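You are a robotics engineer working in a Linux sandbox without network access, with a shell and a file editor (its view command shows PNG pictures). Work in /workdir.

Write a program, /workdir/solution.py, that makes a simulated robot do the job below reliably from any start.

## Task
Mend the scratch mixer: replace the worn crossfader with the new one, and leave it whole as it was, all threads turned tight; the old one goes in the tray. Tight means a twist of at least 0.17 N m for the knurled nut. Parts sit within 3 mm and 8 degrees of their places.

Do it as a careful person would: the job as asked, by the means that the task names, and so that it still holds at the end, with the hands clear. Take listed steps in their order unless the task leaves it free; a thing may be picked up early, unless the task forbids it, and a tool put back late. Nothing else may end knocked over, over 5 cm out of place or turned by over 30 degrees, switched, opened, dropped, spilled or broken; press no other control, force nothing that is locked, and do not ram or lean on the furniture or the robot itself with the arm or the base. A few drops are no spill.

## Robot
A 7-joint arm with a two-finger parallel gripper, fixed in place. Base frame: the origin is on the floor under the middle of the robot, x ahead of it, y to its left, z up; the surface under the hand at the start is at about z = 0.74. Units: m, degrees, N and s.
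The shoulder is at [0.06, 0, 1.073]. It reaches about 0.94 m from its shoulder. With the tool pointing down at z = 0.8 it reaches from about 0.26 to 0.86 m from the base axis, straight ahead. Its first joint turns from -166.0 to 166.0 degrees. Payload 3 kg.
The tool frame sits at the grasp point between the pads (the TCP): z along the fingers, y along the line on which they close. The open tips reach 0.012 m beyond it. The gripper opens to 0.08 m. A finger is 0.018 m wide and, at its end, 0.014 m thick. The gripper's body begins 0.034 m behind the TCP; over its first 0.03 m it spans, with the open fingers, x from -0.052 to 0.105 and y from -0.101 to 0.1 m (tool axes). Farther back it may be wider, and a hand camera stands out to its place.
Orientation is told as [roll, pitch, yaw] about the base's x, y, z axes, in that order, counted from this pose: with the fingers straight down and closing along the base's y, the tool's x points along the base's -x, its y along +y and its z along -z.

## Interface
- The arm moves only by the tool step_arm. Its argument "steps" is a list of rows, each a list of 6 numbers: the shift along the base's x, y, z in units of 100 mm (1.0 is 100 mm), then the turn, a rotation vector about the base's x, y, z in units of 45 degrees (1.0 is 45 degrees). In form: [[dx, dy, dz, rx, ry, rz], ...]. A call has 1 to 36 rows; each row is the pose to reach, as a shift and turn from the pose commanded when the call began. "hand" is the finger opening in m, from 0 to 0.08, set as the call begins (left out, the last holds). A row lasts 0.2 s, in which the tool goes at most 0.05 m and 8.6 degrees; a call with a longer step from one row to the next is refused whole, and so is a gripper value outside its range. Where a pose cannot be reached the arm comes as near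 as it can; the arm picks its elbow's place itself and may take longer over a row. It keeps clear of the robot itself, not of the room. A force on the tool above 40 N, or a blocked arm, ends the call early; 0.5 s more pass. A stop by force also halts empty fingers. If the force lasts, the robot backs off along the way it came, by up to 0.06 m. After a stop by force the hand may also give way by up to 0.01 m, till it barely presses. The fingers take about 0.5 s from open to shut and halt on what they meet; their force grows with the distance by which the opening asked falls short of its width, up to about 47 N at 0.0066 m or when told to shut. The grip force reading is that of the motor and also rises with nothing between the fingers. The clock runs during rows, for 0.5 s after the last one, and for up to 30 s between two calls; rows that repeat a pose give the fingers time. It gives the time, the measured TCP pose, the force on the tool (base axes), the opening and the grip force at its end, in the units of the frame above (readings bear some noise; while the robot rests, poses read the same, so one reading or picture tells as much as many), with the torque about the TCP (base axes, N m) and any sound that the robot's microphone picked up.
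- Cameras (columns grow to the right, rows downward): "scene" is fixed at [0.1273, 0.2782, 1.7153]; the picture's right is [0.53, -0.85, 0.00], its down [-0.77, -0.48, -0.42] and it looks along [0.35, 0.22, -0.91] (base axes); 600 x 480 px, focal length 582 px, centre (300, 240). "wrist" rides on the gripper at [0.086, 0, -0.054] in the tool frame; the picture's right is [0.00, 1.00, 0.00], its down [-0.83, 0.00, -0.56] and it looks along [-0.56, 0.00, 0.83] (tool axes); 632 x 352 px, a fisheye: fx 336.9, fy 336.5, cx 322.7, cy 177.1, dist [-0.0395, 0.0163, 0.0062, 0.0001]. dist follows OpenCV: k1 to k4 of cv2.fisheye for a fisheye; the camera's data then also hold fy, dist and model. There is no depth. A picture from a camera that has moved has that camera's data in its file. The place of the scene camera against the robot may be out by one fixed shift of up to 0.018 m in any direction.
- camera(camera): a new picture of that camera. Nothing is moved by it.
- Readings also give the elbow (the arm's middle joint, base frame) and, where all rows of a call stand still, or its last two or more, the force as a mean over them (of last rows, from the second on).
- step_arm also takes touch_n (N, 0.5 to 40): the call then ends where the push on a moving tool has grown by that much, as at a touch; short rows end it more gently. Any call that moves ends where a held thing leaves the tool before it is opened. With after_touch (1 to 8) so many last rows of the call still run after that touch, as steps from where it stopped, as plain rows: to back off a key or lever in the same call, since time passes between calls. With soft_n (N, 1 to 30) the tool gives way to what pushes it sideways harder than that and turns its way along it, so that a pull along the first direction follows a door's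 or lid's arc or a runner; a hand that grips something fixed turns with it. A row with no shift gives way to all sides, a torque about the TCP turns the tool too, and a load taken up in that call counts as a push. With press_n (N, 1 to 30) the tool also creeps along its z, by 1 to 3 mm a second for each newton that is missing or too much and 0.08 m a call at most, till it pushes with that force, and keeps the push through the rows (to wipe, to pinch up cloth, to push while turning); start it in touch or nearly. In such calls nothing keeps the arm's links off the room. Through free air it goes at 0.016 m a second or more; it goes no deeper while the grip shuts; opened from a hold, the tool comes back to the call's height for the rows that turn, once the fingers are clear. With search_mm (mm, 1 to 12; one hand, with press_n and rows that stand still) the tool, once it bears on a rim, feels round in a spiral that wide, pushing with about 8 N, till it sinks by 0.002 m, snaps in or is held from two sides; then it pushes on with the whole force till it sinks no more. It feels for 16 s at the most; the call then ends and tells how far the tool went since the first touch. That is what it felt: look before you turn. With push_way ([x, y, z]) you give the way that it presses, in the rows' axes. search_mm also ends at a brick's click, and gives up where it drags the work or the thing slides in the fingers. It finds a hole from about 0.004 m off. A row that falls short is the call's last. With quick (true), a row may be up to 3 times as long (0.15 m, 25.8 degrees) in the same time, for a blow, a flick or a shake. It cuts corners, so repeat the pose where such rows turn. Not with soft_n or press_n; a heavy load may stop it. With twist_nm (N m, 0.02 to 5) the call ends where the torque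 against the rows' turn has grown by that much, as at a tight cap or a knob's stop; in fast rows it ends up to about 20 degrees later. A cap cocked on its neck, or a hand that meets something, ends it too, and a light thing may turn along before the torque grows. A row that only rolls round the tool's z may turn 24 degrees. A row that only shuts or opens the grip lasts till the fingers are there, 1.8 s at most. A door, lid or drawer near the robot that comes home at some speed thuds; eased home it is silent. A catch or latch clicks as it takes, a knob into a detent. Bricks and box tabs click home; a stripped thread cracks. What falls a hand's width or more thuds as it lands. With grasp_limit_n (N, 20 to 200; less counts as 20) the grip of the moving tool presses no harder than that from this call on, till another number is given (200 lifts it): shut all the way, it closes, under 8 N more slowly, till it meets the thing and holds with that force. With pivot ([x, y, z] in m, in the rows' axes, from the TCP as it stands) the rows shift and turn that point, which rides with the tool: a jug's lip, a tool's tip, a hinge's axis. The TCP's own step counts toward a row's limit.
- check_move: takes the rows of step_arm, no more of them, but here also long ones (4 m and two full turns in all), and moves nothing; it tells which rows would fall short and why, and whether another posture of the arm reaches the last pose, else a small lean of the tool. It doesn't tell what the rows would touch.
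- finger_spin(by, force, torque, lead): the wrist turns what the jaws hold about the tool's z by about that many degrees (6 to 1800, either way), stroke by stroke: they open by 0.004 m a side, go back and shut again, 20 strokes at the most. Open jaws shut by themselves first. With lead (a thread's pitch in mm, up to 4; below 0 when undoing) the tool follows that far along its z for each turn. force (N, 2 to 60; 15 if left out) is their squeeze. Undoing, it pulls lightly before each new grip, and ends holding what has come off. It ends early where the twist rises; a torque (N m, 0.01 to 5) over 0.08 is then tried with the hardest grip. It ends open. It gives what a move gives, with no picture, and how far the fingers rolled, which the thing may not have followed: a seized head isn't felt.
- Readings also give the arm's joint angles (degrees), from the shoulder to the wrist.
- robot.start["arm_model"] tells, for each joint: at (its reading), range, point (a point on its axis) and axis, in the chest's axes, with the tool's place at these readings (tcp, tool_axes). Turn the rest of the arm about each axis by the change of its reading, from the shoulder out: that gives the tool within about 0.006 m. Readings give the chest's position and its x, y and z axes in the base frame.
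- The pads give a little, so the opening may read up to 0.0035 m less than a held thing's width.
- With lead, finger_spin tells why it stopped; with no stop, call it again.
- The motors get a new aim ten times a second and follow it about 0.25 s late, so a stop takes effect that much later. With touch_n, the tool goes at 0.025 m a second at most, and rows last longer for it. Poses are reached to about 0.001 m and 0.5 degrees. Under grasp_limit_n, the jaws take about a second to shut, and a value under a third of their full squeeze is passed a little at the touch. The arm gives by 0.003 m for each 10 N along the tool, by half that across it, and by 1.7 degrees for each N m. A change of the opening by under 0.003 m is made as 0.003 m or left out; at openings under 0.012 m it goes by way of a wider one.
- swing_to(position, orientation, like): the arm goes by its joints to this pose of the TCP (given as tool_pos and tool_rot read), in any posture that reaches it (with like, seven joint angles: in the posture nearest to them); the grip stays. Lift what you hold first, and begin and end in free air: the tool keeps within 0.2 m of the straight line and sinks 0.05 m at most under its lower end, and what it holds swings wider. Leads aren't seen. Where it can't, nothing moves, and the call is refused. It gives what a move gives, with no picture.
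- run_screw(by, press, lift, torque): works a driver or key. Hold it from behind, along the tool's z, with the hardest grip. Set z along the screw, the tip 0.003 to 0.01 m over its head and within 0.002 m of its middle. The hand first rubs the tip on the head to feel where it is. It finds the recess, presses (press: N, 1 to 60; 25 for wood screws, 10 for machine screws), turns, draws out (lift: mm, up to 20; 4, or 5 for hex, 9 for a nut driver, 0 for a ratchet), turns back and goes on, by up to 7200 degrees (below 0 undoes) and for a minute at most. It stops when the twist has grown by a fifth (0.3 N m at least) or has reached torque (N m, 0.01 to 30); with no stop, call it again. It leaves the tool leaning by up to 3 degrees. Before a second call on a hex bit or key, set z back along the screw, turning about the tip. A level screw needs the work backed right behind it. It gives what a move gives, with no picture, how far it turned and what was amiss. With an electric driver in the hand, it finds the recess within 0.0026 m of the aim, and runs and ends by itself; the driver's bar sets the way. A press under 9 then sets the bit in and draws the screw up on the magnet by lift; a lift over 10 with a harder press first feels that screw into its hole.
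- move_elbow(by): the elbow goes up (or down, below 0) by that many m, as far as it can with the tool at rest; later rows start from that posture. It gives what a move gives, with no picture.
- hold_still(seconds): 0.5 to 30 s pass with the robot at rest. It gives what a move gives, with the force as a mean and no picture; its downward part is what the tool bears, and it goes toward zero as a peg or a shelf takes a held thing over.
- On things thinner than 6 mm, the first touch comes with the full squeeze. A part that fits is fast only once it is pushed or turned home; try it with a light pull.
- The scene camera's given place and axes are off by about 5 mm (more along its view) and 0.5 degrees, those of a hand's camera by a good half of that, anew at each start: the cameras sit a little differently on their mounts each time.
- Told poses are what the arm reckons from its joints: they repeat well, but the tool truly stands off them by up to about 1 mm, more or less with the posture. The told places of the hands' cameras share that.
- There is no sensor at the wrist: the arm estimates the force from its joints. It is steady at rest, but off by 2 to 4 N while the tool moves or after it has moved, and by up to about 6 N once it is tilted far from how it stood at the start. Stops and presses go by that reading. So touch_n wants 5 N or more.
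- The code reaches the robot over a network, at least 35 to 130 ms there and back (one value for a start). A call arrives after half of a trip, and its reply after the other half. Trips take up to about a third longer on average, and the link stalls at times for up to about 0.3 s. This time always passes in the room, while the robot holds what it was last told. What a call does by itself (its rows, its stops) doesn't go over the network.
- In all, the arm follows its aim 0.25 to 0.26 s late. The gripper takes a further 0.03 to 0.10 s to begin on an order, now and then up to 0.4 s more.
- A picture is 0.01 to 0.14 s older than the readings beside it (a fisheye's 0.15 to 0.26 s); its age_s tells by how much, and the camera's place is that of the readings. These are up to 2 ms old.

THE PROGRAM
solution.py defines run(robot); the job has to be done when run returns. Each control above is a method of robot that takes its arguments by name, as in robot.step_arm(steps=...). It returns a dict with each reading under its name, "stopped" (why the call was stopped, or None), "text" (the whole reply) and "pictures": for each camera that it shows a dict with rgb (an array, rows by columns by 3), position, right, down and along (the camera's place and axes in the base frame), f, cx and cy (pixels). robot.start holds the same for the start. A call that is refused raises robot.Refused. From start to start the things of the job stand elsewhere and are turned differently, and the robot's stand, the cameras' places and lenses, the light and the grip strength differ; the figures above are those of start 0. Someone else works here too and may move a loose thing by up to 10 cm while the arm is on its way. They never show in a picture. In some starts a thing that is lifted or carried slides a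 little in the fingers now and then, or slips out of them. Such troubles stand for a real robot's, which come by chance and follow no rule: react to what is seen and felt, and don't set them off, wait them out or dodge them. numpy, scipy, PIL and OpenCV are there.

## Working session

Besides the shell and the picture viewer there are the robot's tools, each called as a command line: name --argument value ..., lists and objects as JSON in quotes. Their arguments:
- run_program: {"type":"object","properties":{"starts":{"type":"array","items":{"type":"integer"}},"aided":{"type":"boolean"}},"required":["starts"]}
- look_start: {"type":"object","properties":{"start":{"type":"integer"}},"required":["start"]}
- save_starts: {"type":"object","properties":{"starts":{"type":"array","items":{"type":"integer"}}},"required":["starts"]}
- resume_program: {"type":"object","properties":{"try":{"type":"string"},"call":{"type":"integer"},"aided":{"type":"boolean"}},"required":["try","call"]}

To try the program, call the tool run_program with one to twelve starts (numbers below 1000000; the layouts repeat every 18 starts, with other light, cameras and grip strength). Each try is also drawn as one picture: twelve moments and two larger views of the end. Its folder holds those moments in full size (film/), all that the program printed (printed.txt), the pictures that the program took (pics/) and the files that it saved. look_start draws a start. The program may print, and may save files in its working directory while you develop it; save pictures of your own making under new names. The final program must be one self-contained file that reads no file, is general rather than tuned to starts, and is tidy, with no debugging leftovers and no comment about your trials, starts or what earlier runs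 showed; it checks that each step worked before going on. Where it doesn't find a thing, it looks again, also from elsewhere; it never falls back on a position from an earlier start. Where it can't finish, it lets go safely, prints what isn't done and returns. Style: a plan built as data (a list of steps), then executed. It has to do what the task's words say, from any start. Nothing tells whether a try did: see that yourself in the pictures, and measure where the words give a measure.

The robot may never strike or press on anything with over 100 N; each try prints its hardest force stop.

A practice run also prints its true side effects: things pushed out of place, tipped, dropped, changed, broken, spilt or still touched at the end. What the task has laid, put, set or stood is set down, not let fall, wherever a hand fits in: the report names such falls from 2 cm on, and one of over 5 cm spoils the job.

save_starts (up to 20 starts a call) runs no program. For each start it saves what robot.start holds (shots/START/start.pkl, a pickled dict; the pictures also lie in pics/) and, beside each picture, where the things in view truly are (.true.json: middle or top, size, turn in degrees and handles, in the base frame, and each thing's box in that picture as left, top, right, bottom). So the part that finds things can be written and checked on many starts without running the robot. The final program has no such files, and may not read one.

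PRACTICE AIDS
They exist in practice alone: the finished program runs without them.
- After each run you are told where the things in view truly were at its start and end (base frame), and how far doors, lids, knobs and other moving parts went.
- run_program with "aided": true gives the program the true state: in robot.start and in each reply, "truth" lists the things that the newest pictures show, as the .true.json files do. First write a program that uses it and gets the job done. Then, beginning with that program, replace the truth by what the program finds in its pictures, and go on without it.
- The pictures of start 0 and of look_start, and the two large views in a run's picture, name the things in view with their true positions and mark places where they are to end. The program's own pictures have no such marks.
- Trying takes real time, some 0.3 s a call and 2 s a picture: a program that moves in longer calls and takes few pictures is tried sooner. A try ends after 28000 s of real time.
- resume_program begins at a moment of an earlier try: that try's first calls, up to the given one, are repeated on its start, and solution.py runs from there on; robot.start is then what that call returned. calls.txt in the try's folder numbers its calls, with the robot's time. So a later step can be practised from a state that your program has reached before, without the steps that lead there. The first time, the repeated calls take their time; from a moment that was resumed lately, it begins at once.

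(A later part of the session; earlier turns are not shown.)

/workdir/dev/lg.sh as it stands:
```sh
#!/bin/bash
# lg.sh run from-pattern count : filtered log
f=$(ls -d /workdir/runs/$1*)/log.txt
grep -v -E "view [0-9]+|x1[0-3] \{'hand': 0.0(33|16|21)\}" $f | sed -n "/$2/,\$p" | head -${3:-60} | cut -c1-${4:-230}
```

run_program --starts '[44,45,46,47,48,49,50,51,52,53,54,55]' --aided true

```text
start 44: the program ran to its end; ended at 668 s after 366 calls; force stops 0; side effects: none; picture: runs/033_start44/film.png
truly, at the start (base frame, m): scratch mixer middle [0.672, 0.458, 0.781], turned -95.0 degrees; fader cover middle [0.596, 0.464, 0.804], turned -95.0 degrees; fader cap middle [0.596, 0.464, 0.824], turned -95.0 degrees; new crossfader middle [0.578, 0.275, 0.751], turned 170.0 degrees; knurled nut middle [0.6, 0.515, 0.82], turned -95.0 degrees; knurled nut middle [0.592, 0.413, 0.82], turned -95.0 degrees; worn crossfader middle [0.596, 0.464, 0.805], turned -95.0 degrees; scrap tray top [0.555, 0.661, 0.744], turned -90.0 degrees
truly, at the end (base frame, m): scratch mixer middle [0.672, 0.455, 0.781], turned -93.0 degrees; fader cover middle [0.596, 0.459, 0.804], turned -94.0 degrees; fader cap middle [0.597, 0.46, 0.824], turned -93.0 degrees; new crossfader middle [0.596, 0.46, 0.805], turned -93.0 degrees; knurled nut middle [0.599, 0.511, 0.82], turned -175.0 degrees; knurled nut middle [0.593, 0.409, 0.82], turned -161.0 degrees; worn crossfader middle [0.539, 0.655, 0.755], turned -120.0 degrees; scrap tray top [0.555, 0.661, 0.744], turned -90.0 degrees
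truly, parts that move: scratch mixer channel two fader slides from 0 (shut) to 45 (open) mm: 36 at the start, 36 to 36 on the way, 36 at the end; scratch mixer channel one fader slides from 0 (shut) to 45 (open) mm: 36 at the start, 36 to 36 on the way, 36 at the end; scratch mixer channel two gain knob turns from -140 (shut) to 140 (open) degrees: 0 at the start, 0 to 0 on the way, 0 at the end; scratch mixer channel one gain knob turns from -140 (shut) to 140 (open) degrees: 0 at the start, 0 to 0 on the way, 0 at the end
Done: the new fader is in, the mixer is whole and the worn fader is in the tray.
t=668 calls=366 cpu=29

start 45: the program ran to its end; ended at 666 s after 376 calls; force stops 1, the hardest at 40 N; side effects: none; picture: runs/033_start45/film.png
truly, at the start (base frame, m): scratch mixer middle [0.623, 0.301, 0.781], turned -110.0 degrees; fader cover middle [0.551, 0.327, 0.804], turned -110.0 degrees; fader cap middle [0.551, 0.327, 0.824], turned -110.0 degrees; new crossfader middle [0.737, 0.008, 0.751], turned -70.0 degrees; knurled nut middle [0.569, 0.375, 0.82], turned -110.0 degrees; knurled nut middle [0.534, 0.279, 0.82], turned -110.0 degrees; worn crossfader middle [0.551, 0.327, 0.805], turned -110.0 degrees; scrap tray top [0.663, 0.53, 0.744], turned -97.0 degrees
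truly, at the end (base frame, m): scratch mixer middle [0.621, 0.301, 0.781], turned -110.0 degrees; fader cover middle [0.55, 0.328, 0.804], turned -110.0 degrees; fader cap middle [0.55, 0.327, 0.824], turned -110.0 degrees; new crossfader middle [0.55, 0.327, 0.805], turned -110.0 degrees; knurled nut middle [0.567, 0.375, 0.82], turned 179.0 degrees; knurled nut middle [0.533, 0.279, 0.82], turned -169.0 degrees; worn crossfader middle [0.662, 0.512, 0.764], turned -136.0 degrees; scrap tray top [0.663, 0.53, 0.744], turned -97.0 degrees; scratch mixer channel two fader middle [0.635, 0.254, 0.801], slid to 0.036 (shut 0.0, open 0.045); scratch mixer channel two gain knob middle [0.677, 0.213, 0.803], turned to -0.0 degrees (shut -140.0, open 140.0)
truly, parts that move: scratch mixer channel one fader slides from 0 (shut) to 45 (open) mm: 36 at the start, 36 to 36 on the way, 36 at the end; scratch mixer channel two fader slides from 0 (shut) to 45 (open) mm: 36 at the start, 36 to 36 on the way, 36 at the end; scratch mixer channel one gain knob turns from -140 (shut) to 140 (open) degrees: 0 at the start, 0 to 0 on the way, -0 at the end; scratch mixer channel two gain knob turns from -140 (shut) to 140 (open) degrees: 0 at the start, 0 to 0 on the way, -0 at the end
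stand the new fader up: the fingers met something on their way to the new fader
Done: the new fader is in, the mixer is whole and the worn fader is in the tray.
t=666 calls=376 cpu=31

start 46: the program ran to its end; ended at 665 s after 381 calls; force stops 0; side effects: none; picture: runs/033_start46/film.png
truly, at the start (base frame, m): scratch mixer middle [0.73, -0.12, 0.781], turned -134.0 degrees; fader cover middle [0.674, -0.068, 0.804], turned -134.0 degrees; fader cap middle [0.674, -0.068, 0.824], turned -134.0 degrees; new crossfader middle [0.636, -0.324, 0.751], turned 162.0 degrees; knurled nut middle [0.71, -0.031, 0.82], turned -134.0 degrees; knurled nut middle [0.639, -0.105, 0.82], turned -134.0 degrees; worn crossfader middle [0.674, -0.068, 0.805], turned -134.0 degrees; scrap tray top [0.82, 0.049, 0.744], turned -128.0 degrees; tray middle [0.82, 0.049, 0.752], turned -128.0 degrees
truly, at the end (base frame, m): scratch mixer middle [0.725, -0.12, 0.781], turned -133.0 degrees; fader cover middle [0.67, -0.068, 0.804], turned -133.0 degrees; fader cap middle [0.669, -0.069, 0.823], turned -133.0 degrees; new crossfader middle [0.669, -0.068, 0.805], turned -133.0 degrees; knurled nut middle [0.704, -0.031, 0.82], turned 161.0 degrees; knurled nut middle [0.635, -0.106, 0.82], turned -93.0 degrees; worn crossfader middle [0.793, 0.049, 0.755], turned -92.0 degrees; scrap tray top [0.82, 0.049, 0.744], turned -128.0 degrees; spare part holder middle [0.562, -0.194, 0.747], turned -135.0 degrees; speaker driver middle [0.371, -0.315, 0.748], turned -135.0 degrees
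truly, parts that move: scratch mixer channel one fader slides from 0 (shut) to 45 (open) mm: 36 at the start, 36 to 36 on the way, 36 at the end; scratch mixer channel two fader slides from 0 (shut) to 45 (open) mm: 36 at the start, 36 to 36 on the way, 36 at the end; scratch mixer channel one gain knob turns from -140 (shut) to 140 (open) degrees: 0 at the start, 0 to 0 on the way, -0 at the end; scratch mixer channel two gain knob turns from -140 (shut) to 140 (open) degrees: 0 at the start, 0 to 0 on the way, -0 at the end
do the left nut up tight: the left nut slipped out of the fingers
Done: the new fader is in, the mixer is whole and the worn fader is in the tray.
t=665 calls=381 cpu=31

start 47: the program ran to its end; ended at 665 s after 367 calls; force stops 1, the hardest at 40 N; side effects: none; picture: runs/033_start47/film.png
truly, at the start (base frame, m): scratch mixer middle [0.594, 0.395, 0.781], turned -97.0 degrees; fader cover middle [0.519, 0.405, 0.804], turned -97.0 degrees; fader cap middle [0.519, 0.405, 0.824], turned -97.0 degrees; new crossfader middle [0.724, 0.216, 0.751], turned 178.0 degrees; knurled nut middle [0.526, 0.456, 0.82], turned -97.0 degrees; knurled nut middle [0.512, 0.355, 0.82], turned -97.0 degrees; worn crossfader middle [0.519, 0.405, 0.805], turned -97.0 degrees; scrap tray top [0.618, 0.605, 0.744], turned -99.0 degrees; scratch mixer channel two fader middle [0.618, 0.352, 0.801], slid to 0.036 (shut 0.0, open 0.045); scratch mixer channel two gain knob middle [0.667, 0.321, 0.803], turned to 0.0 degrees (shut -140.0, open 140.0); scratch mixer channel one fader middle [0.629, 0.431, 0.801], slid to 0.036 (shut 0.0, open 0.045); spare part holder middle [0.635, 0.21, 0.747], turned -90.0 degrees; scratch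 mixer channel one gain knob middle [0.684, 0.448, 0.803], turned to 0.0 degrees (shut -140.0, open 140.0); speaker driver middle [0.585, -0.01, 0.748], turned -90.0 degrees
truly, at the end (base frame, m): scratch mixer middle [0.593, 0.395, 0.781], turned -98.0 degrees; fader cover middle [0.518, 0.406, 0.804], turned -98.0 degrees; fader cap middle [0.518, 0.406, 0.824], turned -98.0 degrees; new crossfader middle [0.518, 0.406, 0.805], turned -98.0 degrees; knurled nut middle [0.525, 0.456, 0.82], turned -176.0 degrees; knurled nut middle [0.511, 0.355, 0.82], turned -149.0 degrees; worn crossfader middle [0.611, 0.595, 0.759], turned -60.0 degrees; scrap tray top [0.618, 0.605, 0.744], turned -99.0 degrees; scratch mixer channel two fader middle [0.617, 0.352, 0.801], slid to 0.036 (shut 0.0, open 0.045)
truly, parts that move: scratch mixer channel two fader slides from 0 (shut) to 45 (open) mm: 36 at the start, 36 to 36 on the way, 36 at the end; scratch mixer channel two gain knob turns from -140 (shut) to 140 (open) degrees: 0 at the start, 0 to 0 on the way, -0 at the end; scratch mixer channel one fader slides from 0 (shut) to 45 (open) mm: 36 at the start, 36 to 36 on the way, 36 at the end; scratch mixer channel one gain knob turns from -140 (shut) to 140 (open) degrees: 0 at the start, 0 to 0 on the way, -0 at the end
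Done: the new fader is in, the mixer is whole and the worn fader is in the tray.
t=665 calls=367 cpu=30

start 48: the program ran to its end; ended at 659 s after 372 calls; force stops 0; side effects: none; picture: runs/033_start48/film.png
truly, at the start (base frame, m): scratch mixer middle [0.474, 0.456, 0.781], turned -76.0 degrees; fader cover middle [0.4, 0.438, 0.804], turned -76.0 degrees; fader cap middle [0.4, 0.438, 0.824], turned -76.0 degrees; new crossfader middle [0.393, 0.242, 0.751], turned -145.0 degrees; knurled nut middle [0.388, 0.488, 0.82], turned -76.0 degrees; knurled nut middle [0.412, 0.388, 0.82], turned -76.0 degrees; worn crossfader middle [0.4, 0.438, 0.805], turned -76.0 degrees; scrap tray top [0.502, 0.661, 0.744], turned -88.0 degrees; grille cap middle [0.53, 0.04, 0.75], turned -90.0 degrees; speaker driver middle [0.435, 0.04, 0.748], turned -90.0 degrees; ear pad middle [0.625, 0.035, 0.749], turned -90.0 degrees; felt ring middle [0.435, -0.04, 0.749], turned -90.0 degrees; ear cup middle [0.555, -0.091, 0.753], turned -90.0 degrees; spare part holder middle [0.485, 0.26, 0.747], turned -90.0 degrees; scratch mixer channel two gain knob middle [0.568, 0.413, 0.803], turned to 0.0 degrees (shut -140.0, open 140.0)
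truly, at the end (base frame, m): scratch mixer middle [0.471, 0.454, 0.781], turned -77.0 degrees; fader cover middle [0.396, 0.437, 0.804], turned -77.0 degrees; fader cap middle [0.397, 0.437, 0.824], turned -77.0 degrees; new crossfader middle [0.397, 0.437, 0.805], turned -77.0 degrees; knurled nut middle [0.385, 0.486, 0.82], turned -129.0 degrees; knurled nut middle [0.408, 0.387, 0.82], turned -162.0 degrees; worn crossfader middle [0.518, 0.648, 0.755], turned -136.0 degrees; scrap tray top [0.502, 0.662, 0.744], turned -88.0 degrees; scratch mixer channel two fader middle [0.508, 0.422, 0.801], slid to 0.036 (shut 0.0, open 0.045); spare part holder middle [0.485, 0.26, 0.747], turned -90.0 degrees; scratch mixer channel one fader middle [0.49, 0.5, 0.801], slid to 0.036 (shut 0.0, open 0.045); scratch mixer channel two gain knob middle [0.565, 0.41, 0.803], turned to -0.0 degrees (shut -140.0, open 140.0)
truly, parts that move: scratch mixer channel two gain knob turns from -140 (shut) to 140 (open) degrees: 0 at the start, 0 to 0 on the way, -0 at the end; scratch mixer channel one fader slides from 0 (shut) to 45 (open) mm: 36 at the start, 36 to 36 on the way, 36 at the end; scratch mixer channel two fader slides from 0 (shut) to 45 (open) mm: 36 at the start, 36 to 36 on the way, 36 at the end; scratch mixer channel one gain knob turns from -140 (shut) to 140 (open) degrees: 0 at the start, 0 to 0 on the way, -0 at the end
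Done: the new fader is in, the mixer is whole and the worn fader is in the tray.
t=659 calls=372 cpu=31

start 49: the program ran to its end; ended at 692 s after 369 calls; force stops 0; side effects: none; picture: runs/033_start49/film.png
truly, at the start (base frame, m): scratch mixer middle [0.676, 0.358, 0.781], turned -84.0 degrees; fader cover middle [0.6, 0.35, 0.804], turned -84.0 degrees; fader cap middle [0.6, 0.35, 0.824], turned -84.0 degrees; new crossfader middle [0.68, 0.113, 0.751], turned 26.0 degrees; knurled nut middle [0.595, 0.401, 0.82], turned -84.0 degrees; knurled nut middle [0.605, 0.3, 0.82], turned -84.0 degrees; worn crossfader middle [0.6, 0.35, 0.805], turned -84.0 degrees; scrap tray top [0.64, 0.564, 0.744], turned -86.0 degrees; speaker driver middle [0.585, -0.06, 0.748], turned -90.0 degrees; felt ring middle [0.585, -0.14, 0.749], turned -90.0 degrees; grille cap middle [0.68, -0.06, 0.75], turned -90.0 degrees; ear cup middle [0.705, -0.191, 0.753], turned -90.0 degrees; ear pad middle [0.775, -0.065, 0.749], turned -90.0 degrees; spare part holder middle [0.756, 0.146, 0.747], turned -122.0 degrees
truly, at the end (base frame, m): scratch mixer middle [0.673, 0.358, 0.781], turned -85.0 degrees; fader cover middle [0.597, 0.352, 0.804], turned -85.0 degrees; fader cap middle [0.597, 0.352, 0.824], turned -85.0 degrees; new crossfader middle [0.597, 0.353, 0.805], turned -85.0 degrees; knurled nut middle [0.593, 0.403, 0.82], turned -148.0 degrees; knurled nut middle [0.601, 0.302, 0.82], turned -60.0 degrees; worn crossfader middle [0.641, 0.554, 0.764], turned -135.0 degrees; scrap tray top [0.64, 0.564, 0.744], turned -87.0 degrees
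truly, parts that move: scratch mixer channel one fader slides from 0 (shut) to 45 (open) mm: 36 at the start, 36 to 36 on the way, 36 at the end; scratch mixer channel two fader slides from 0 (shut) to 45 (open) mm: 36 at the start, 36 to 36 on the way, 36 at the end; scratch mixer channel one gain knob turns from -140 (shut) to 140 (open) degrees: 0 at the start, 0 to 0 on the way, -0 at the end; scratch mixer channel two gain knob turns from -140 (shut) to 140 (open) degrees: 0 at the start, 0 to 0 on the way, -0 at the end
Done: the new fader is in, the mixer is whole and the worn fader is in the tray.
t=692 calls=369 cpu=30

start 50: the program ran to its end; ended at 667 s after 369 calls; force stops 0; side effects: none; picture: runs/033_start50/film.png
truly, at the start (base frame, m): scratch mixer middle [0.631, 0.406, 0.781], turned -82.0 degrees; fader cover middle [0.556, 0.396, 0.804], turned -82.0 degrees; fader cap middle [0.556, 0.396, 0.824], turned -82.0 degrees; new crossfader middle [0.635, 0.124, 0.751], turned 91.0 degrees; knurled nut middle [0.549, 0.446, 0.82], turned -82.0 degrees; knurled nut middle [0.563, 0.345, 0.82], turned -82.0 degrees; worn crossfader middle [0.556, 0.396, 0.805], turned -82.0 degrees; scrap tray top [0.548, 0.631, 0.744], turned -94.0 degrees; speaker driver middle [0.535, -0.01, 0.748], turned -90.0 degrees; spare part holder middle [0.585, 0.21, 0.747], turned -90.0 degrees; felt ring middle [0.535, -0.09, 0.749], turned -90.0 degrees; grille cap middle [0.63, -0.01, 0.75], turned -90.0 degrees
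truly, at the end (base frame, m): scratch mixer middle [0.629, 0.406, 0.781], turned -82.0 degrees; fader cover middle [0.555, 0.396, 0.804], turned -82.0 degrees; fader cap middle [0.554, 0.396, 0.824], turned -82.0 degrees; new crossfader middle [0.554, 0.396, 0.805], turned -82.0 degrees; knurled nut middle [0.547, 0.446, 0.82], turned -130.0 degrees; knurled nut middle [0.561, 0.345, 0.82], turned -131.0 degrees; worn crossfader middle [0.544, 0.621, 0.759], turned -57.0 degrees; scrap tray top [0.549, 0.632, 0.744], turned -94.0 degrees; spare part holder middle [0.585, 0.21, 0.747], turned -90.0 degrees
truly, parts that move: scratch mixer channel two fader slides from 0 (shut) to 45 (open) mm: 36 at the start, 36 to 36 on the way, 36 at the end; scratch mixer channel one fader slides from 0 (shut) to 45 (open) mm: 36 at the start, 36 to 36 on the way, 36 at the end; scratch mixer channel two gain knob turns from -140 (shut) to 140 (open) degrees: 0 at the start, 0 to 0 on the way, 0 at the end; scratch mixer channel one gain knob turns from -140 (shut) to 140 (open) degrees: 0 at the start, 0 to 0 on the way, 0 at the end
Done: the new fader is in, the mixer is whole and the worn fader is in the tray.
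t=666 calls=369 cpu=30

start 51: the program ran to its end; ended at 681 s after 368 calls; force stops 0; side effects: none; picture: runs/033_start51/film.png
truly, at the start (base frame, m): scratch mixer middle [0.613, 0.358, 0.781], turned -102.0 degrees; fader cover middle [0.538, 0.374, 0.804], turned -102.0 degrees; fader cap middle [0.538, 0.374, 0.824], turned -102.0 degrees; new crossfader middle [0.619, 0.056, 0.751], turned -115.0 degrees; knurled nut middle [0.549, 0.424, 0.82], turned -102.0 degrees; knurled nut middle [0.527, 0.325, 0.82], turned -102.0 degrees; worn crossfader middle [0.538, 0.374, 0.805], turned -102.0 degrees; scrap tray top [0.671, 0.56, 0.744], turned -93.0 degrees
truly, at the end (base frame, m): scratch mixer middle [0.609, 0.358, 0.781], turned -103.0 degrees; fader cover middle [0.535, 0.374, 0.804], turned -102.0 degrees; fader cap middle [0.535, 0.375, 0.823], turned -102.0 degrees; new crossfader middle [0.535, 0.375, 0.805], turned -103.0 degrees; knurled nut middle [0.546, 0.424, 0.82], turned -158.0 degrees; knurled nut middle [0.524, 0.325, 0.82], turned -160.0 degrees; worn crossfader middle [0.677, 0.554, 0.764], turned 46.0 degrees; scrap tray top [0.671, 0.56, 0.744], turned -93.0 degrees; scratch mixer channel two fader middle [0.629, 0.312, 0.801], slid to 0.036 (shut 0.0, open 0.045)
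truly, parts that move: scratch mixer channel one fader slides from 0 (shut) to 45 (open) mm: 36 at the start, 36 to 36 on the way, 36 at the end; scratch mixer channel two fader slides from 0 (shut) to 45 (open) mm: 36 at the start, 36 to 36 on the way, 36 at the end; scratch mixer channel one gain knob turns from -140 (shut) to 140 (open) degrees: 0 at the start, 0 to 0 on the way, -0 at the end; scratch mixer channel two gain knob turns from -140 (shut) to 140 (open) degrees: 0 at the start, 0 to 0 on the way, -0 at the end
Done: the new fader is in, the mixer is whole and the worn fader is in the tray.
t=681 calls=368 cpu=29

start 52: the program ran to its end; ended at 747 s after 426 calls; force stops 0; side effects: none; picture: runs/033_start52/film.png
truly, at the start (base frame, m): scratch mixer middle [0.531, 0.298, 0.781], turned -89.0 degrees; fader cover middle [0.455, 0.298, 0.804], turned -89.0 degrees; fader cap middle [0.455, 0.298, 0.824], turned -89.0 degrees; new crossfader middle [0.49, 0.023, 0.751], turned 180.0 degrees; knurled nut middle [0.455, 0.348, 0.82], turned -89.0 degrees; knurled nut middle [0.456, 0.247, 0.82], turned -89.0 degrees; worn crossfader middle [0.455, 0.298, 0.805], turned -89.0 degrees; scrap tray top [0.48, 0.522, 0.744], turned -90.0 degrees; tray middle [0.48, 0.522, 0.752], turned -90.0 degrees; scratch mixer channel one fader middle [0.56, 0.339, 0.801], slid to 0.036 (shut 0.0, open 0.045); scratch mixer channel one gain knob middle [0.612, 0.363, 0.803], turned to 0.0 degrees (shut -140.0, open 140.0); scratch mixer channel two fader middle [0.561, 0.259, 0.801], slid to 0.036 (shut 0.0, open 0.045); scratch mixer channel two gain knob middle [0.614, 0.235, 0.803], turned to 0.0 degrees (shut -140.0, open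 140.0)
truly, at the end (base frame, m): scratch mixer middle [0.529, 0.295, 0.781], turned -88.0 degrees; fader cover middle [0.453, 0.292, 0.804], turned -88.0 degrees; fader cap middle [0.453, 0.293, 0.824], turned -88.0 degrees; new crossfader middle [0.453, 0.293, 0.805], turned -88.0 degrees; knurled nut middle [0.451, 0.343, 0.82], turned -140.0 degrees; knurled nut middle [0.455, 0.242, 0.82], turned 131.0 degrees; worn crossfader middle [0.483, 0.513, 0.764], turned -135.0 degrees; scrap tray top [0.48, 0.522, 0.744], turned -90.0 degrees; scratch mixer channel two fader middle [0.56, 0.256, 0.801], slid to 0.036 (shut 0.0, open 0.045); scratch mixer channel one fader middle [0.557, 0.336, 0.801], slid to 0.036 (shut 0.0, open 0.045); scratch mixer channel two gain knob middle [0.613, 0.234, 0.803], turned to -2.1 degrees (shut -140.0, open 140.0); scratch mixer channel one gain knob middle [0.609, 0.362, 0.803], turned to 0.0 degrees (shut -140.0, open 140.0); spare part holder middle [0.585, 0.11, 0.747], turned -90.0 degrees
truly, parts that move: scratch mixer channel one fader slides from 0 (shut) to 45 (open) mm: 36 at the start, 36 to 36 on the way, 36 at the end; scratch mixer channel one gain knob turns from -140 (shut) to 140 (open) degrees: 0 at the start, 0 to 0 on the way, 0 at the end; scratch mixer channel two fader slides from 0 (shut) to 45 (open) mm: 36 at the start, 36 to 36 on the way, 36 at the end; scratch mixer channel two gain knob turns from -140 (shut) to 140 (open) degrees: 0 at the start, -2.2 to 0 on the way, -2.1 at the end
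stand the new fader up: the new fader slipped out of the fingers
put the cover back: the cover is no longer where it was
do the right nut up tight: the right nut slipped out of the fingers
do the right nut up tight: the fingers met something on their way to the right nut
do the right nut up tight: the fingers met something on their way to the right nut
Done: the new fader is in, the mixer is whole and the worn fader is in the tray.
t=747 calls=426 cpu=33

start 53: the program ran to its end; ended at 666 s after 380 calls; force stops 0; side effects: none; picture: runs/033_start53/film.png
truly, at the start (base frame, m): scratch mixer middle [0.491, 0.415, 0.781], turned -101.0 degrees; fader cover middle [0.416, 0.429, 0.804], turned -101.0 degrees; fader cap middle [0.416, 0.429, 0.824], turned -101.0 degrees; new crossfader middle [0.602, 0.229, 0.751], turned 63.0 degrees; knurled nut middle [0.426, 0.479, 0.82], turned -101.0 degrees; knurled nut middle [0.407, 0.379, 0.82], turned -101.0 degrees; worn crossfader middle [0.416, 0.429, 0.805], turned -101.0 degrees; scrap tray top [0.483, 0.625, 0.744], turned -102.0 degrees; scratch mixer channel two fader middle [0.513, 0.371, 0.801], slid to 0.036 (shut 0.0, open 0.045); scratch mixer channel two gain knob middle [0.56, 0.337, 0.803], turned to 0.0 degrees (shut -140.0, open 140.0); scratch mixer channel one fader middle [0.527, 0.449, 0.801], slid to 0.036 (shut 0.0, open 0.045); spare part holder middle [0.535, 0.21, 0.747], turned -90.0 degrees; scratch mixer channel one gain knob middle [0.583, 0.463, 0.803], turned to 0.0 degrees (shut -140.0, open 140.0); speaker driver middle [0.485, -0.01, 0.748], turned -90.0 degrees
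truly, at the end (base frame, m): scratch mixer middle [0.488, 0.416, 0.781], turned -101.0 degrees; fader cover middle [0.414, 0.432, 0.804], turned -101.0 degrees; fader cap middle [0.413, 0.431, 0.823], turned -101.0 degrees; new crossfader middle [0.413, 0.431, 0.805], turned -101.0 degrees; knurled nut middle [0.424, 0.481, 0.82], turned 155.0 degrees; knurled nut middle [0.403, 0.381, 0.82], turned 84.0 degrees; worn crossfader middle [0.471, 0.603, 0.759], turned -60.0 degrees; scrap tray top [0.483, 0.626, 0.744], turned -102.0 degrees; scratch mixer channel two fader middle [0.509, 0.371, 0.801], slid to 0.036 (shut 0.0, open 0.045); scratch mixer channel two gain knob middle [0.556, 0.337, 0.803], turned to -0.0 degrees (shut -140.0, open 140.0); scratch mixer channel one fader middle [0.525, 0.45, 0.801], slid to 0.036 (shut 0.0, open 0.045); spare part holder middle [0.535, 0.21, 0.747], turned -90.0 degrees
truly, parts that move: scratch mixer channel two fader slides from 0 (shut) to 45 (open) mm: 36 at the start, 36 to 36 on the way, 36 at the end; scratch mixer channel two gain knob turns from -140 (shut) to 140 (open) degrees: 0 at the start, 0 to 0 on the way, -0 at the end; scratch mixer channel one fader slides from 0 (shut) to 45 (open) mm: 36 at the start, 36 to 36 on the way, 36 at the end; scratch mixer channel one gain knob turns from -140 (shut) to 140 (open) degrees: 0 at the start, 0 to 0 on the way, -0 at the end
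stand the new fader up: the fingers met something on their way to the new fader
Done: the new fader is in, the mixer is whole and the worn fader is in the tray.
t=666 calls=380 cpu=32

start 54: the program ran to its end; ended at 692 s after 382 calls; force stops 0; side effects: none; picture: runs/033_start54/film.png
truly, at the start (base frame, m): scratch mixer middle [0.443, 0.406, 0.781], turned -101.0 degrees; fader cover middle [0.369, 0.42, 0.804], turned -101.0 degrees; fader cap middle [0.369, 0.42, 0.824], turned -101.0 degrees; new crossfader middle [0.658, 0.228, 0.751], turned 13.0 degrees; knurled nut middle [0.378, 0.47, 0.82], turned -101.0 degrees; knurled nut middle [0.359, 0.37, 0.82], turned -101.0 degrees; worn crossfader middle [0.369, 0.42, 0.805], turned -101.0 degrees; scrap tray top [0.471, 0.618, 0.744], turned -100.0 degrees; scratch mixer channel one fader middle [0.48, 0.44, 0.801], slid to 0.036 (shut 0.0, open 0.045); scratch mixer channel two fader middle [0.465, 0.361, 0.801], slid to 0.036 (shut 0.0, open 0.045)
truly, at the end (base frame, m): scratch mixer middle [0.442, 0.408, 0.781], turned -102.0 degrees; fader cover middle [0.369, 0.424, 0.804], turned -102.0 degrees; fader cap middle [0.368, 0.424, 0.823], turned -102.0 degrees; new crossfader middle [0.368, 0.424, 0.805], turned -102.0 degrees; knurled nut middle [0.379, 0.474, 0.82], turned 179.0 degrees; knurled nut middle [0.357, 0.374, 0.82], turned -173.0 degrees; worn crossfader middle [0.462, 0.596, 0.759], turned -60.0 degrees; scrap tray top [0.472, 0.619, 0.744], turned -100.0 degrees; scratch mixer channel two fader middle [0.463, 0.362, 0.801], slid to 0.036 (shut 0.0, open 0.045); scratch mixer channel two gain knob middle [0.509, 0.328, 0.803], turned to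 0.0 degrees (shut -140.0, open 140.0); scratch mixer channel one fader middle [0.48, 0.441, 0.801], slid to 0.036 (shut 0.0, open 0.045); spare part holder middle [0.485, 0.21, 0.747], turned -90.0 degrees; scratch mixer channel one gain knob middle [0.536, 0.453, 0.803], turned to 0.0 degrees (shut -140.0, open 140.0)
truly, parts that move: scratch mixer channel one fader slides from 0 (shut) to 45 (open) mm: 36 at the start, 36 to 36 on the way, 36 at the end; scratch mixer channel two fader slides from 0 (shut) to 45 (open) mm: 36 at the start, 36 to 36 on the way, 36 at the end; scratch mixer channel one gain knob turns from -140 (shut) to 140 (open) degrees: 0 at the start, 0 to 0 on the way, 0 at the end; scratch mixer channel two gain knob turns from -140 (shut) to 140 (open) degrees: 0 at the start, 0 to 0 on the way, 0 at the end
undo the left nut: the left nut slipped out of the fingers
Done: the new fader is in, the mixer is whole and the worn fader is in the tray.
t=692 calls=382 cpu=32

start 55: the program ran to its end; ended at 675 s after 375 calls; force stops 0; side effects: none; picture: runs/033_start55/film.png
truly, at the start (base frame, m): scratch mixer middle [0.652, 0.472, 0.781], turned -85.0 degrees; fader cover middle [0.576, 0.466, 0.804], turned -85.0 degrees; fader cap middle [0.576, 0.466, 0.824], turned -85.0 degrees; new crossfader middle [0.725, 0.285, 0.751], turned -24.0 degrees; knurled nut middle [0.572, 0.517, 0.82], turned -85.0 degrees; knurled nut middle [0.581, 0.415, 0.82], turned -85.0 degrees; worn crossfader middle [0.576, 0.466, 0.805], turned -85.0 degrees; scrap tray top [0.52, 0.67, 0.744], turned -83.0 degrees; spare part holder middle [0.585, 0.26, 0.747], turned -90.0 degrees
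truly, at the end (base frame, m): scratch mixer middle [0.648, 0.471, 0.781], turned -86.0 degrees; fader cover middle [0.571, 0.466, 0.804], turned -86.0 degrees; fader cap middle [0.572, 0.466, 0.823], turned -86.0 degrees; new crossfader middle [0.572, 0.466, 0.805], turned -86.0 degrees; knurled nut middle [0.568, 0.517, 0.82], turned 176.0 degrees; knurled nut middle [0.575, 0.415, 0.82], turned -130.0 degrees; worn crossfader middle [0.524, 0.654, 0.764], turned -120.0 degrees; scrap tray top [0.52, 0.671, 0.744], turned -83.0 degrees; spare part holder middle [0.585, 0.26, 0.747], turned -90.0 degrees
truly, parts that move: scratch mixer channel two fader slides from 0 (shut) to 45 (open) mm: 36 at the start, 36 to 36 on the way, 36 at the end; scratch mixer channel one fader slides from 0 (shut) to 45 (open) mm: 36 at the start, 36 to 36 on the way, 36 at the end; scratch mixer channel two gain knob turns from -140 (shut) to 140 (open) degrees: 0 at the start, 0 to 0 on the way, -0 at the end; scratch mixer channel one gain knob turns from -140 (shut) to 140 (open) degrees: 0 at the start, 0 to 0 on the way, -0 at the end
put the cover back: the cover is no longer where it was
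Done: the new fader is in, the mixer is whole and the worn fader is in the tray.
t=675 calls=375 cpu=31
```

```bash
cd /workdir && dev/lg.sh 033_start52 "do the right nut up tight" 110 220
```

```text
[315  554.9] ===== do the right nut up tight
[316  554.9] chose cost 0.03 (best 0.03) (724.5 28.4 865.0 yaw -132.8 tilt 180.0) wind 0
[317  557.7]    x9 {'hand': 0.08} [724.5, 28.1, 864.6] [-0.2, 0.3, 47.6] F [1.4, -0.9, 1.0] gap 80.0 J -4 35 8 100 -6 45 -40 
[318  557.7] sightings right nut [('0.71', '(725.0 26.2 740.0 yaw 4.4 tilt 0.0)')]
[318  557.7] shows right nut True 0.71 ['0.71', '0.62'] (725.0 26.3 740.0 yaw 109.3 tilt 0.2) TRUE d=[0.0, -0.7, -0.5] yaw 105.0 tilt 0
[319  557.7] chose cost 0.13 (best 0.13) (725.0 26.2 756.0 yaw 139.3 tilt 179.8) wind -88
[320  561.8]    x10 {'hand': 0.045} [725.3, 26.2, 811.2] [0.5, -0.1, -40.4] F [3.2, 0.3, 1.1] gap 45.1 J 8 40 -7 99 7 39 37 
[321  561.8] shows right nut True 0.79 [] (724.5 27.0 740.0 yaw 132.0 tilt 0.2) TRUE d=[-0.5, -0.0, -0.5] yaw 105.0 tilt 0
[322  563.0]    x2 {'hand': 0.045} [724.8, 27.3, 790.6] [0.3, -0.1, -48.1] F [2.4, 0.6, 1.3] gap 45.1 J 9 43 -8 99 9 38 44 
[323  566.0]    x12 {'touch_n': 7} [724.3, 27.8, 755.5] [0.3, -0.1, -48.1] F [2.8, 0.1, -0.2] gap 45.1 J 9 47 -7 97 9 35 44 
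[324  567.3]    x1 {'hand': 0} [724.5, 27.9, 755.6] [0.3, -0.1, -48.1] F [3.0, 0.2, -0.1] gap 23.5 J 9 47 -7 97 9 35 44 
[325  567.3] in hand right nut True [0.83, 0.9, 0.9] off [-0.7  0.  -0.4] [0. 0. 0.] TRUE d=[-0.0, 0.4, -0.5] yaw 105.0 tilt 0
[326  569.1]    x5  [724.2, 27.2, 811.3] [0.3, -0.1, -48.1] F [1.3, 1.0, -1.6] gap 23.5 J 10 40 -8 100 9 39 44 
[327  572.1]    x16  [531.5, 180.7, 867.8] [0.0, -0.3, 51.8] F [1.7, 0.5, -0.6] gap 0.0 J 9 12 11 136 -4 30 -27 heard: thud / stopped in row 12: the held thing left the tool; the commanded pose is now the measured one
[327  572.1] !!!!! SETBACK the right nut slipped out of the fingers
[328  573.1]    x1 {'hand': 0.016} [531.7, 180.6, 867.8] [0.0, -0.3, 51.7] F [1.9, 0.8, -0.5] gap 16.1 J 9 13 11 136 -4 30 -27 
[329  574.1]    x2  [531.6, 180.4, 873.0] [0.0, -0.3, 51.7] F [1.6, 1.9, -1.5] gap 16.1 J 9 12 11 136 -4 31 -27 
[330  574.1] chose cost 0.08 (best 0.08) (531.9 181.3 865.0 yaw -161.2 tilt 180.0) wind -45
[331  575.4]    x3 {'hand': 0.08} [532.7, 181.2, 865.5] [0.0, 0.0, 18.7] F [1.4, 1.1, 0.4] gap 80.0 J 13 13 7 136 -3 30 4 
[332  575.4] sightings right nut [('0.39', '(573.8 155.4 740.0 yaw 0.1 tilt 0.0)')]
[332  575.4] shows right nut True 0.14 ['0.39', '0.58'] (565.5 155.4 752.9 yaw -172.0 tilt 1.6) TRUE d=[0.3, -0.8, -1.6] yaw -174.0 tilt 0
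[333  575.4] chose cost 5.12 (best 5.12) (565.2 155.0 768.9 yaw -52.0 tilt 178.4) wind 68
[334  579.7]    x10 {'hand': 0.045} [564.6, 154.7, 823.7] [-1.4, -0.6, 128.1] F [2.3, -0.2, 0.2] gap 45.1 J -4 22 19 132 -15 26 -101 
[335  579.7] shows right nut True 0.67 [] (564.2 155.5 752.9 yaw -43.8 tilt 1.6) TRUE d=[-0.9, -0.7, -1.6] yaw -174.0 tilt 0
[336  580.8]    x2 {'hand': 0.045} [564.1, 155.8, 804.1] [-1.5, -0.5, 136.1] F [0.6, 0.5, 0.1] gap 45.1 J -5 26 19 131 -18 24 -106 
[337  583.8]    x12 {'touch_n': 7} [563.5, 155.2, 774.1] [-1.9, -0.6, 136.1] F [4.6, 1.4, 0.1] gap 45.1 J -3 30 17 130 -20 20 -104 stopped in row 12: TOUCH
[337  583.8] !!!!! SETBACK the fingers met something on their way to the right nut
[338  584.8]    x1 {'hand': 0.0611} [563.8, 154.9, 774.1] [-1.8, -0.1, 136.1] F [3.5, 0.9, -1.1] gap 61.0 J -2 30 16 130 -21 20 -104 
[339  587.0]    x8  [563.6, 154.6, 864.9] [-1.7, -0.1, 136.1] F [1.7, 0.6, -0.1] gap 61.0 J -9 17 25 133 -12 30 -110 
[340  587.0] chose cost 0.01 (best 0.01) (564.1 155.3 865.0 yaw -119.6 tilt 180.0) wind 0
[341  588.9]    x6 {'hand': 0.08} [563.6, 154.8, 865.4] [-0.2, 0.2, 60.2] F [1.9, 0.8, -0.8] gap 80.0 J 4 16 12 132 -7 32 -38 
[342  588.9] sightings right nut [('0.42', '(567.7 170.2 745.4 yaw 8.3 tilt 47.0)')]
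[342  588.9] shows right nut True 0.67 ['0.42', '0.53'] (564.9 155.5 752.9 yaw -43.8 tilt 1.6) TRUE d=[-0.2, -0.7, -1.6] yaw -174.0 tilt 0
[343  588.9] chose cost 5.52 (best 5.52) (564.6 155.1 768.9 yaw -43.8 tilt 178.4) wind 76
[344  592.5]    x8 {'hand': 0.045} [564.7, 155.0, 823.7] [-1.4, -0.3, 136.5] F [2.7, -0.1, 1.3] gap 45.1 J -7 23 22 131 -17 26 -107 
[345  592.5] shows right nut True 0.69 [] (563.9 155.5 752.9 yaw -36.5 tilt 1.6) TRUE d=[-1.1, -0.7, -1.6] yaw -174.0 tilt 0
[346  593.6]    x2 {'hand': 0.045} [563.9, 154.9, 803.4] [-1.4, -0.3, 143.4] F [1.5, 2.1, 0.3] gap 45.1 J -7 26 21 131 -20 24 -112 
[347  596.9]    x12 {'touch_n': 7} [564.0, 155.8, 773.9] [-2.1, -0.3, 143.5] F [2.2, 0.2, -1.0] gap 45.1 J -5 30 19 130 -23 20 -110 stopped in row 12: TOUCH
[347  596.9] !!!!! SETBACK the fingers met something on their way to the right nut
[348  597.9]    x1 {'hand': 0.0611} [564.4, 154.8, 774.6] [-1.8, -0.4, 143.3] F [2.9, -3.3, 0.9] gap 60.7 J -5 30 19 130 -23 21 -110 
[349  600.0]    x8  [563.3, 155.0, 865.0] [-1.5, -0.4, 143.5] F [2.9, 1.0, -0.4] gap 61.0 J -12 17 28 132 -13 31 -117 
[350  600.0] chose cost 0.01 (best 0.01) (563.9 155.3 865.0 yaw -119.6 tilt 180.0) wind 0
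[351  601.9]    x6 {'hand': 0.08} [563.4, 155.5, 864.8] [-0.1, 0.0, 60.3] F [3.0, -0.9, -0.7] gap 80.0 J 2 16 14 132 -7 32 -37 
[352  601.9] sightings right nut [('0.40', '(567.8 169.6 745.4 yaw 11.2 tilt 47.0)')]
[352  601.9] shows right nut True 0.65 ['0.40', '0.50'] (565.0 155.6 752.9 yaw -28.0 tilt 1.6) TRUE d=[-0.0, -0.6, -1.6] yaw -174.0 tilt 0
[353  601.9] chose cost 7.98 (best 7.98) (564.9 155.2 768.9 yaw -88.0 tilt 178.4) wind 32
[354  605.5]    x7 {'hand': 0.045} [564.9, 155.8, 823.3] [-0.6, -1.8, 92.2] F [1.8, 2.2, -0.2] gap 45.1 J -2 22 17 132 -11 25 -67 
[355  605.5] shows right nut True 0.63 [] (564.5 156.1 752.9 yaw -97.4 tilt 1.6) TRUE d=[-0.6, -0.1, -1.6] yaw -174.0 tilt 0
[356  606.7]    x2 {'hand': 0.045} [564.9, 155.8, 804.3] [-0.8, -1.5, 82.6] F [2.9, 0.0, -2.4] gap 45.1 J 1 25 13 131 -12 23 -57 
[357  609.7]    x12 {'touch_n': 7} [564.0, 155.0, 769.0] [-0.4, -1.8, 82.7] F [3.5, 1.3, 0.4] gap 45.1 J 2 30 12 130 -14 19 -56 
[358  610.9]    x1 {'hand': 0} [564.0, 155.0, 769.1] [-0.4, -1.8, 82.7] F [3.2, 1.2, 0.6] gap 23.9 J 2 30 12 130 -14 19 -56 
[359  610.9] in hand right nut True [0.75, 0.82, 0.81] off [-0.7  0.   0.2] [0. 0. 0.] TRUE d=[0.2, -0.1, -1.6] yaw -174.0 tilt 0
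[360  612.6]    x5  [564.0, 155.4, 823.9] [-0.2, -1.5, 82.7] F [2.0, -0.2, -1.3] gap 23.9 J 0 22 15 132 -10 26 -58 
[361  615.0]    x9  [454.2, 241.7, 869.3] [0.2, 0.0, 91.5] F [1.9, 0.7, 0.4] gap 23.9 J 5 7 25 144 -6 28 -55 
[362  615.0] in hand right nut True [0.81, 0.76, 0.76] off [-0.7  0.   0.2] [0. 0. 0.] TRUE d=[0.2, 0.4, -1.4] yaw -165.0 tilt 2
[362  615.0] mixer 0.8 (453.7 292.6 740.0 yaw -88.3 tilt 0.0) TRUE d=[-0.3, -1.0, 0.5] yaw -88.0 tilt 0
[363  616.1]    x2  [455.3, 240.5, 847.0] [0.1, 0.0, 91.5] F [3.6, -0.1, -0.1] gap 23.9 J 6 11 23 144 -10 25 -52 
[364  618.0]    x8 {'touch_n': 7} [455.8, 241.6, 836.3] [0.0, -0.1, 91.6] F [1.6, 1.1, -2.1] gap 23.9 J 6 13 22 144 -12 23 -51 stopped in row 6: TOUCH
[365  622.4]    x5 {'press_n': 6, 'search_mm': 3} [455.3, 242.2, 833.0] [0.2, 0.1, 91.7] F [4.0, 0.8, -2.5] gap 23.9 J 7 14 22 143 -13 23 -50 the tool went since the first touch: [-0.0003, 0.0008, 0.0001] / stopped in ro
[366  624.7]    x8 {'hand': 0.022} [455.1, 243.1, 832.8] [0.2, 0.0, -52.0] F [1.5, 1.5, -0.7] gap 24.4 J 32 13 0 144 0 22 83 
[368  631.3]    x12 {'hand': 0.022} [455.5, 242.5, 832.4] [0.1, 0.1, -52.6] F [0.7, -0.9, 0.8] gap 23.9 J 32 13 0 144 0 22 83 
[370  637.6]    x12 {'hand': 0.022} [455.4, 242.6, 832.0] [0.3, 0.0, -52.3] F [2.0, 1.1, 0.7] gap 24.4 J 32 13 0 144 0 22 83 
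[372  643.8]    x12 {'hand': 0.022} [455.4, 242.6, 831.3] [0.0, 0.0, -52.3] F [1.8, 0.5, -0.4] gap 24.6 J 32 13 0 144 0 22 83 
[374  650.2]    x12 {'hand': 0.022} [455.2, 242.7, 830.8] [0.1, 0.0, -52.3] F [0.7, 0.2, -0.5] gap 23.9 J 32 13 0 144 0 22 83 
[376  656.5]    x12 {'hand': 0.022} [455.1, 242.8, 830.0] [0.1, -0.1, -52.4] F [2.9, 0.7, 0.6] gap 23.9 J 33 13 -1 144 0 22 83 
[378  662.9]    x12 {'hand': 0.022} [455.5, 242.4, 829.5] [0.1, -0.1, -52.5] F [2.2, 0.5, 1.2] gap 24.4 J 33 13 -1 144 0 22 83 
[380  669.3]    x12 {'hand': 0.022} [455.6, 242.1, 829.0] [0.3, -0.1, -52.4] F [1.3, -0.9, -0.6] gap 24.6 J 32 13 -1 144 0 21 83 
[382  675.5]    x12 {'hand': 0.022} [454.9, 243.1, 828.4] [-0.1, 0.1, -52.3] F [-0.1, 2.6, 0.6] gap 23.9 J 34 13 -2 144 1 22 82 
[384  681.9]    x12 {'hand': 0.022} [455.4, 242.1, 828.9] [0.0, 0.1, -51.8] F [1.6, 0.3, 1.6] gap 23.9 J 33 13 -2 144 1 22 82 
[385  684.1]    x7 {'hand': 0.033} [455.4, 242.7, 828.6] [-0.1, 0.3, 73.5] F [1.8, 1.3, -0.2] gap 32.9 J 11 14 18 143 -12 22 -33 
[386  685.5]    x4  [455.3, 242.5, 858.6] [-0.1, 0.2, 72.9] F [3.1, 0.8, -1.6] gap 32.9 J 10 9 20 144 -7 27 -35 
[387  687.1]    x5 {'hand': 0.08} [456.0, 241.8, 868.4] [-0.1, 0.2, 91.8] F [2.3, 0.2, -0.7] gap 80.0 J 7 8 22 144 -7 28 -55 
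[388  687.1] mixer 0.74 (453.4 292.0 740.0 yaw -88.2 tilt 0.0) TRUE d=[-0.6, -1.6, 0.5] yaw -88.0 tilt 0
[388  687.1] standoff right nut 0.1 [0.76, 0.76, 0.31] TRUE d=[-0.0, -0.9, 0.5] yaw 159.0 tilt 0
[389  688.3]    x2 {'hand': 0.045} [455.1, 241.4, 863.6] [0.2, -0.2, 91.7] F [4.8, 1.6, -0.5] gap 45.1 J 7 8 22 144 -6 27 -55 
[390  691.3]    x12 {'touch_n': 7} [455.3, 240.9, 829.0] [0.2, -0.1, 91.7] F [2.3, 0.7, 0.4] gap 45.1 J 9 14 20 144 -12 22 -51 
[391  692.6]    x1 {'hand': 0} [455.2, 241.2, 829.1] [-0.1, 0.2, 91.7] F [1.7, 1.2, 1.1] gap 23.7 J 9 14 19 144 -13 22 -50 
[392  694.6]    x6 {'hand': 0.033} [454.8, 241.2, 829.2] [-0.1, 0.0, -161.7] F [2.1, 2.0, -0.8] gap 32.9 J -11 18 38 143 -27 24 -147 
[398  712.7]    x7 {'hand': 0.033} [455.2, 241.3, 828.9] [-0.1, 0.2, 73.1] F [0.6, -0.2, 1.3] gap 33.6 J 12 14 17 144 -11 22 -33 
[399  713.7]    x1 {'hand': 0} [454.9, 241.1, 828.9] [0.0, 0.2, 73.0] F [0.6, 0.3, 1.6] gap 23.5 J 12 14 17 144 -11 22 -33 
[400  715.0]    x16 {'twist_nm': 0.3} [454.9, 241.2, 828.9] [0.0, 0.2, 68.5] F [0.7, 0.5, 0.9] gap 23.5 J 12 14 16 144 -11 22 -29 stopped in row 3: the torque grew by the amount asked; the commanded pose is now the measu
[401  716.0]    x1 {'hand': 0.045} [454.9, 241.2, 828.9] [-0.1, 0.2, 68.6] F [0.6, 0.5, 1.1] gap 44.4 J 12 14 16 144 -11 22 -29 
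[402  717.4]    x4  [454.8, 241.1, 858.5] [-0.1, 0.2, 68.6] F [2.1, -0.5, -1.5] gap 44.4 J 11 9 18 144 -7 26 -32 
[403  719.0]    x5 {'hand': 0.08} [455.3, 241.6, 869.3] [-0.1, 0.1, 91.9] F [2.2, 0.7, -0.8] gap 79.6 J 8 7 21 144 -6 28 -55 
[404  719.0] mixer 0.8 (453.0 291.7 740.0 yaw -88.2 tilt 0.0) TRUE d=[-0.0, -0.9, 0.5] yaw -88.0 tilt 0
[404  719.0] standoff right nut 0.2 [0.78, 0.79, 0.36] TRUE d=[-0.3, -1.3, 0.5] yaw 131.0 tilt 0
[404  719.0] ===== push the cap on
[405  719.0] chose cost 0.01 (best 0.01) (684.5 67.9 865.0 yaw -129.3 tilt 180.0) wind 0
[406  721.4]    x7 {'hand': 0.08} [684.3, 67.9, 864.6] [0.0, 0.1, 51.0] F [4.0, 0.5, 1.7] gap 79.6 J 0 29 6 109 -5 41 -41 
[407  721.4] sightings cap [('0.74', '(684.9 68.2 740.0 yaw 135.1 tilt 0.0)')]
[407  721.4] shows cap True 0.74 ['0.74', '0.66'] (684.9 68.2 740.0 yaw -44.9 tilt 0.1) TRUE d=[-0.1, -0.8, -0.5] yaw -45.0 tilt 0
[408  721.4] chose cost 0.05 (best 0.05) (684.9 68.2 754.0 yaw -134.9 tilt 179.9) wind -6
[409  723.4]    x3 {'hand': 0.0357} [684.7, 68.3, 808.8] [-0.2, 0.0, 45.0] F [4.5, 2.0, 0.4] gap 35.4 J 1 35 4 109 -5 35 -35 
[410  723.4] shows cap True 0.82 [] (685.3 68.4 740.0 yaw -45.2 tilt 0.1) TRUE d=[0.3, -0.6, -0.5] yaw -45.0 tilt 0
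[411  724.5]    x2 {'hand': 0.0357} [685.7, 68.0, 789.3] [-0.2, 0.1, 44.5] F [2.4, -0.1, -1.5] gap 35.4 J 1 38 4 108 -5 33 -34 
[412  727.5]    x12 {'touch_n': 7} [685.7, 68.5, 754.1] [-0.1, 0.1, 44.5] F [4.1, 1.5, 0.9] gap 35.4 J 2 42 4 106 -5 30 -34 
[413  728.9]    x1 {'hand': 0} [685.7, 68.5, 754.2] [-0.2, 0.1, 44.9] F [3.2, 1.5, 1.0] gap 14.5 J 2 42 4 106 -5 30 -34 
[414  728.9] in hand cap True [0.86, 0.8, 0.79] off [0.3 0.  0.2] [0. 0. 0.] TRUE d=[-0.5, -0.7, -0.5] yaw -45.0 tilt 0
[415  730.6]    x5  [684.8, 68.7, 808.5] [-0.1, 0.1, 44.9] F [2.4, 1.8, -1.1] gap 14.5 J 1 35 4 108 -5 35 -35 
[416  734.2]    x15  [452.6, 292.4, 869.3] [0.3, -0.1, 2.1] F [1.9, 1.2, -0.6] gap 14.5 J 27 10 8 139 -2 29 36 
[417  734.2] in hand cap True [0.79, 0.84, 0.85] off [0.3 0.  0.2] [0. 0. 0.] TRUE d=[-0.7, 0.4, -0.4] yaw -88.0 tilt 0
[417  734.2] mixer 0.83 (453.6 291.9 740.0 yaw -88.0 tilt 0.0) TRUE d=[0.6, -0.5, 0.5] yaw -88.0 tilt 0
[418  735.5]    x2  [453.8, 291.5, 846.8] [0.3, -0.1, 2.2] F [1.7, 0.7, -1.8] gap 14.5 J 28 14 7 139 -3 26 37 
[419  737.2]    x8 {'touch_n': 7} [454.3, 291.9, 838.3] [0.0, 0.3, 1.6] F [0.4, -1.3, 2.6] gap 14.5 J 28 15 7 139 -4 25 37 stopped in row 6: TOUCH
[420  740.0]    x5 {'press_n': 15, 'search_mm': 3} [453.0, 292.7, 829.3] [-0.1, -0.4, 1.8] F [1.8, 0.5, -1.7] gap 14.5 J 29 16 6 139 -5 23 39 the tool went since the first touch: [-0.0012, 0.0008, -0.009] / stopped in ro
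[421  741.6]    x5 {'press_n': 15} [453.3, 292.9, 829.1] [0.0, -0.6, 1.8] F [-2.6, -3.2, 13.5] gap 14.5 J 29 16 6 139 -5 23 39 
[422  743.0]    x1 {'hand': 0.0357} [453.2, 292.9, 829.1] [0.0, -0.4, 1.8] F [1.2, 0.1, -1.2] gap 35.7 J 29 16 6 139 -5 23 39 
[423  744.4]    x4  [453.3, 292.5, 852.3] [0.0, -0.5, 1.7] F [2.5, 1.4, -0.6] gap 35.7 J 28 13 7 139 -4 27 38 
[424  745.4]    x2 {'hand': 0.08} [453.2, 291.9, 862.3] [0.1, 0.2, 1.8] F [2.5, -0.3, -1.8] gap 79.6 J 28 11 8 139 -3 29 36 
[425  745.4] mixer 0.79 (453.4 291.6 740.0 yaw -88.1 tilt 0.0) TRUE d=[0.3, -0.9, 0.5] yaw -88.0 tilt 0
```

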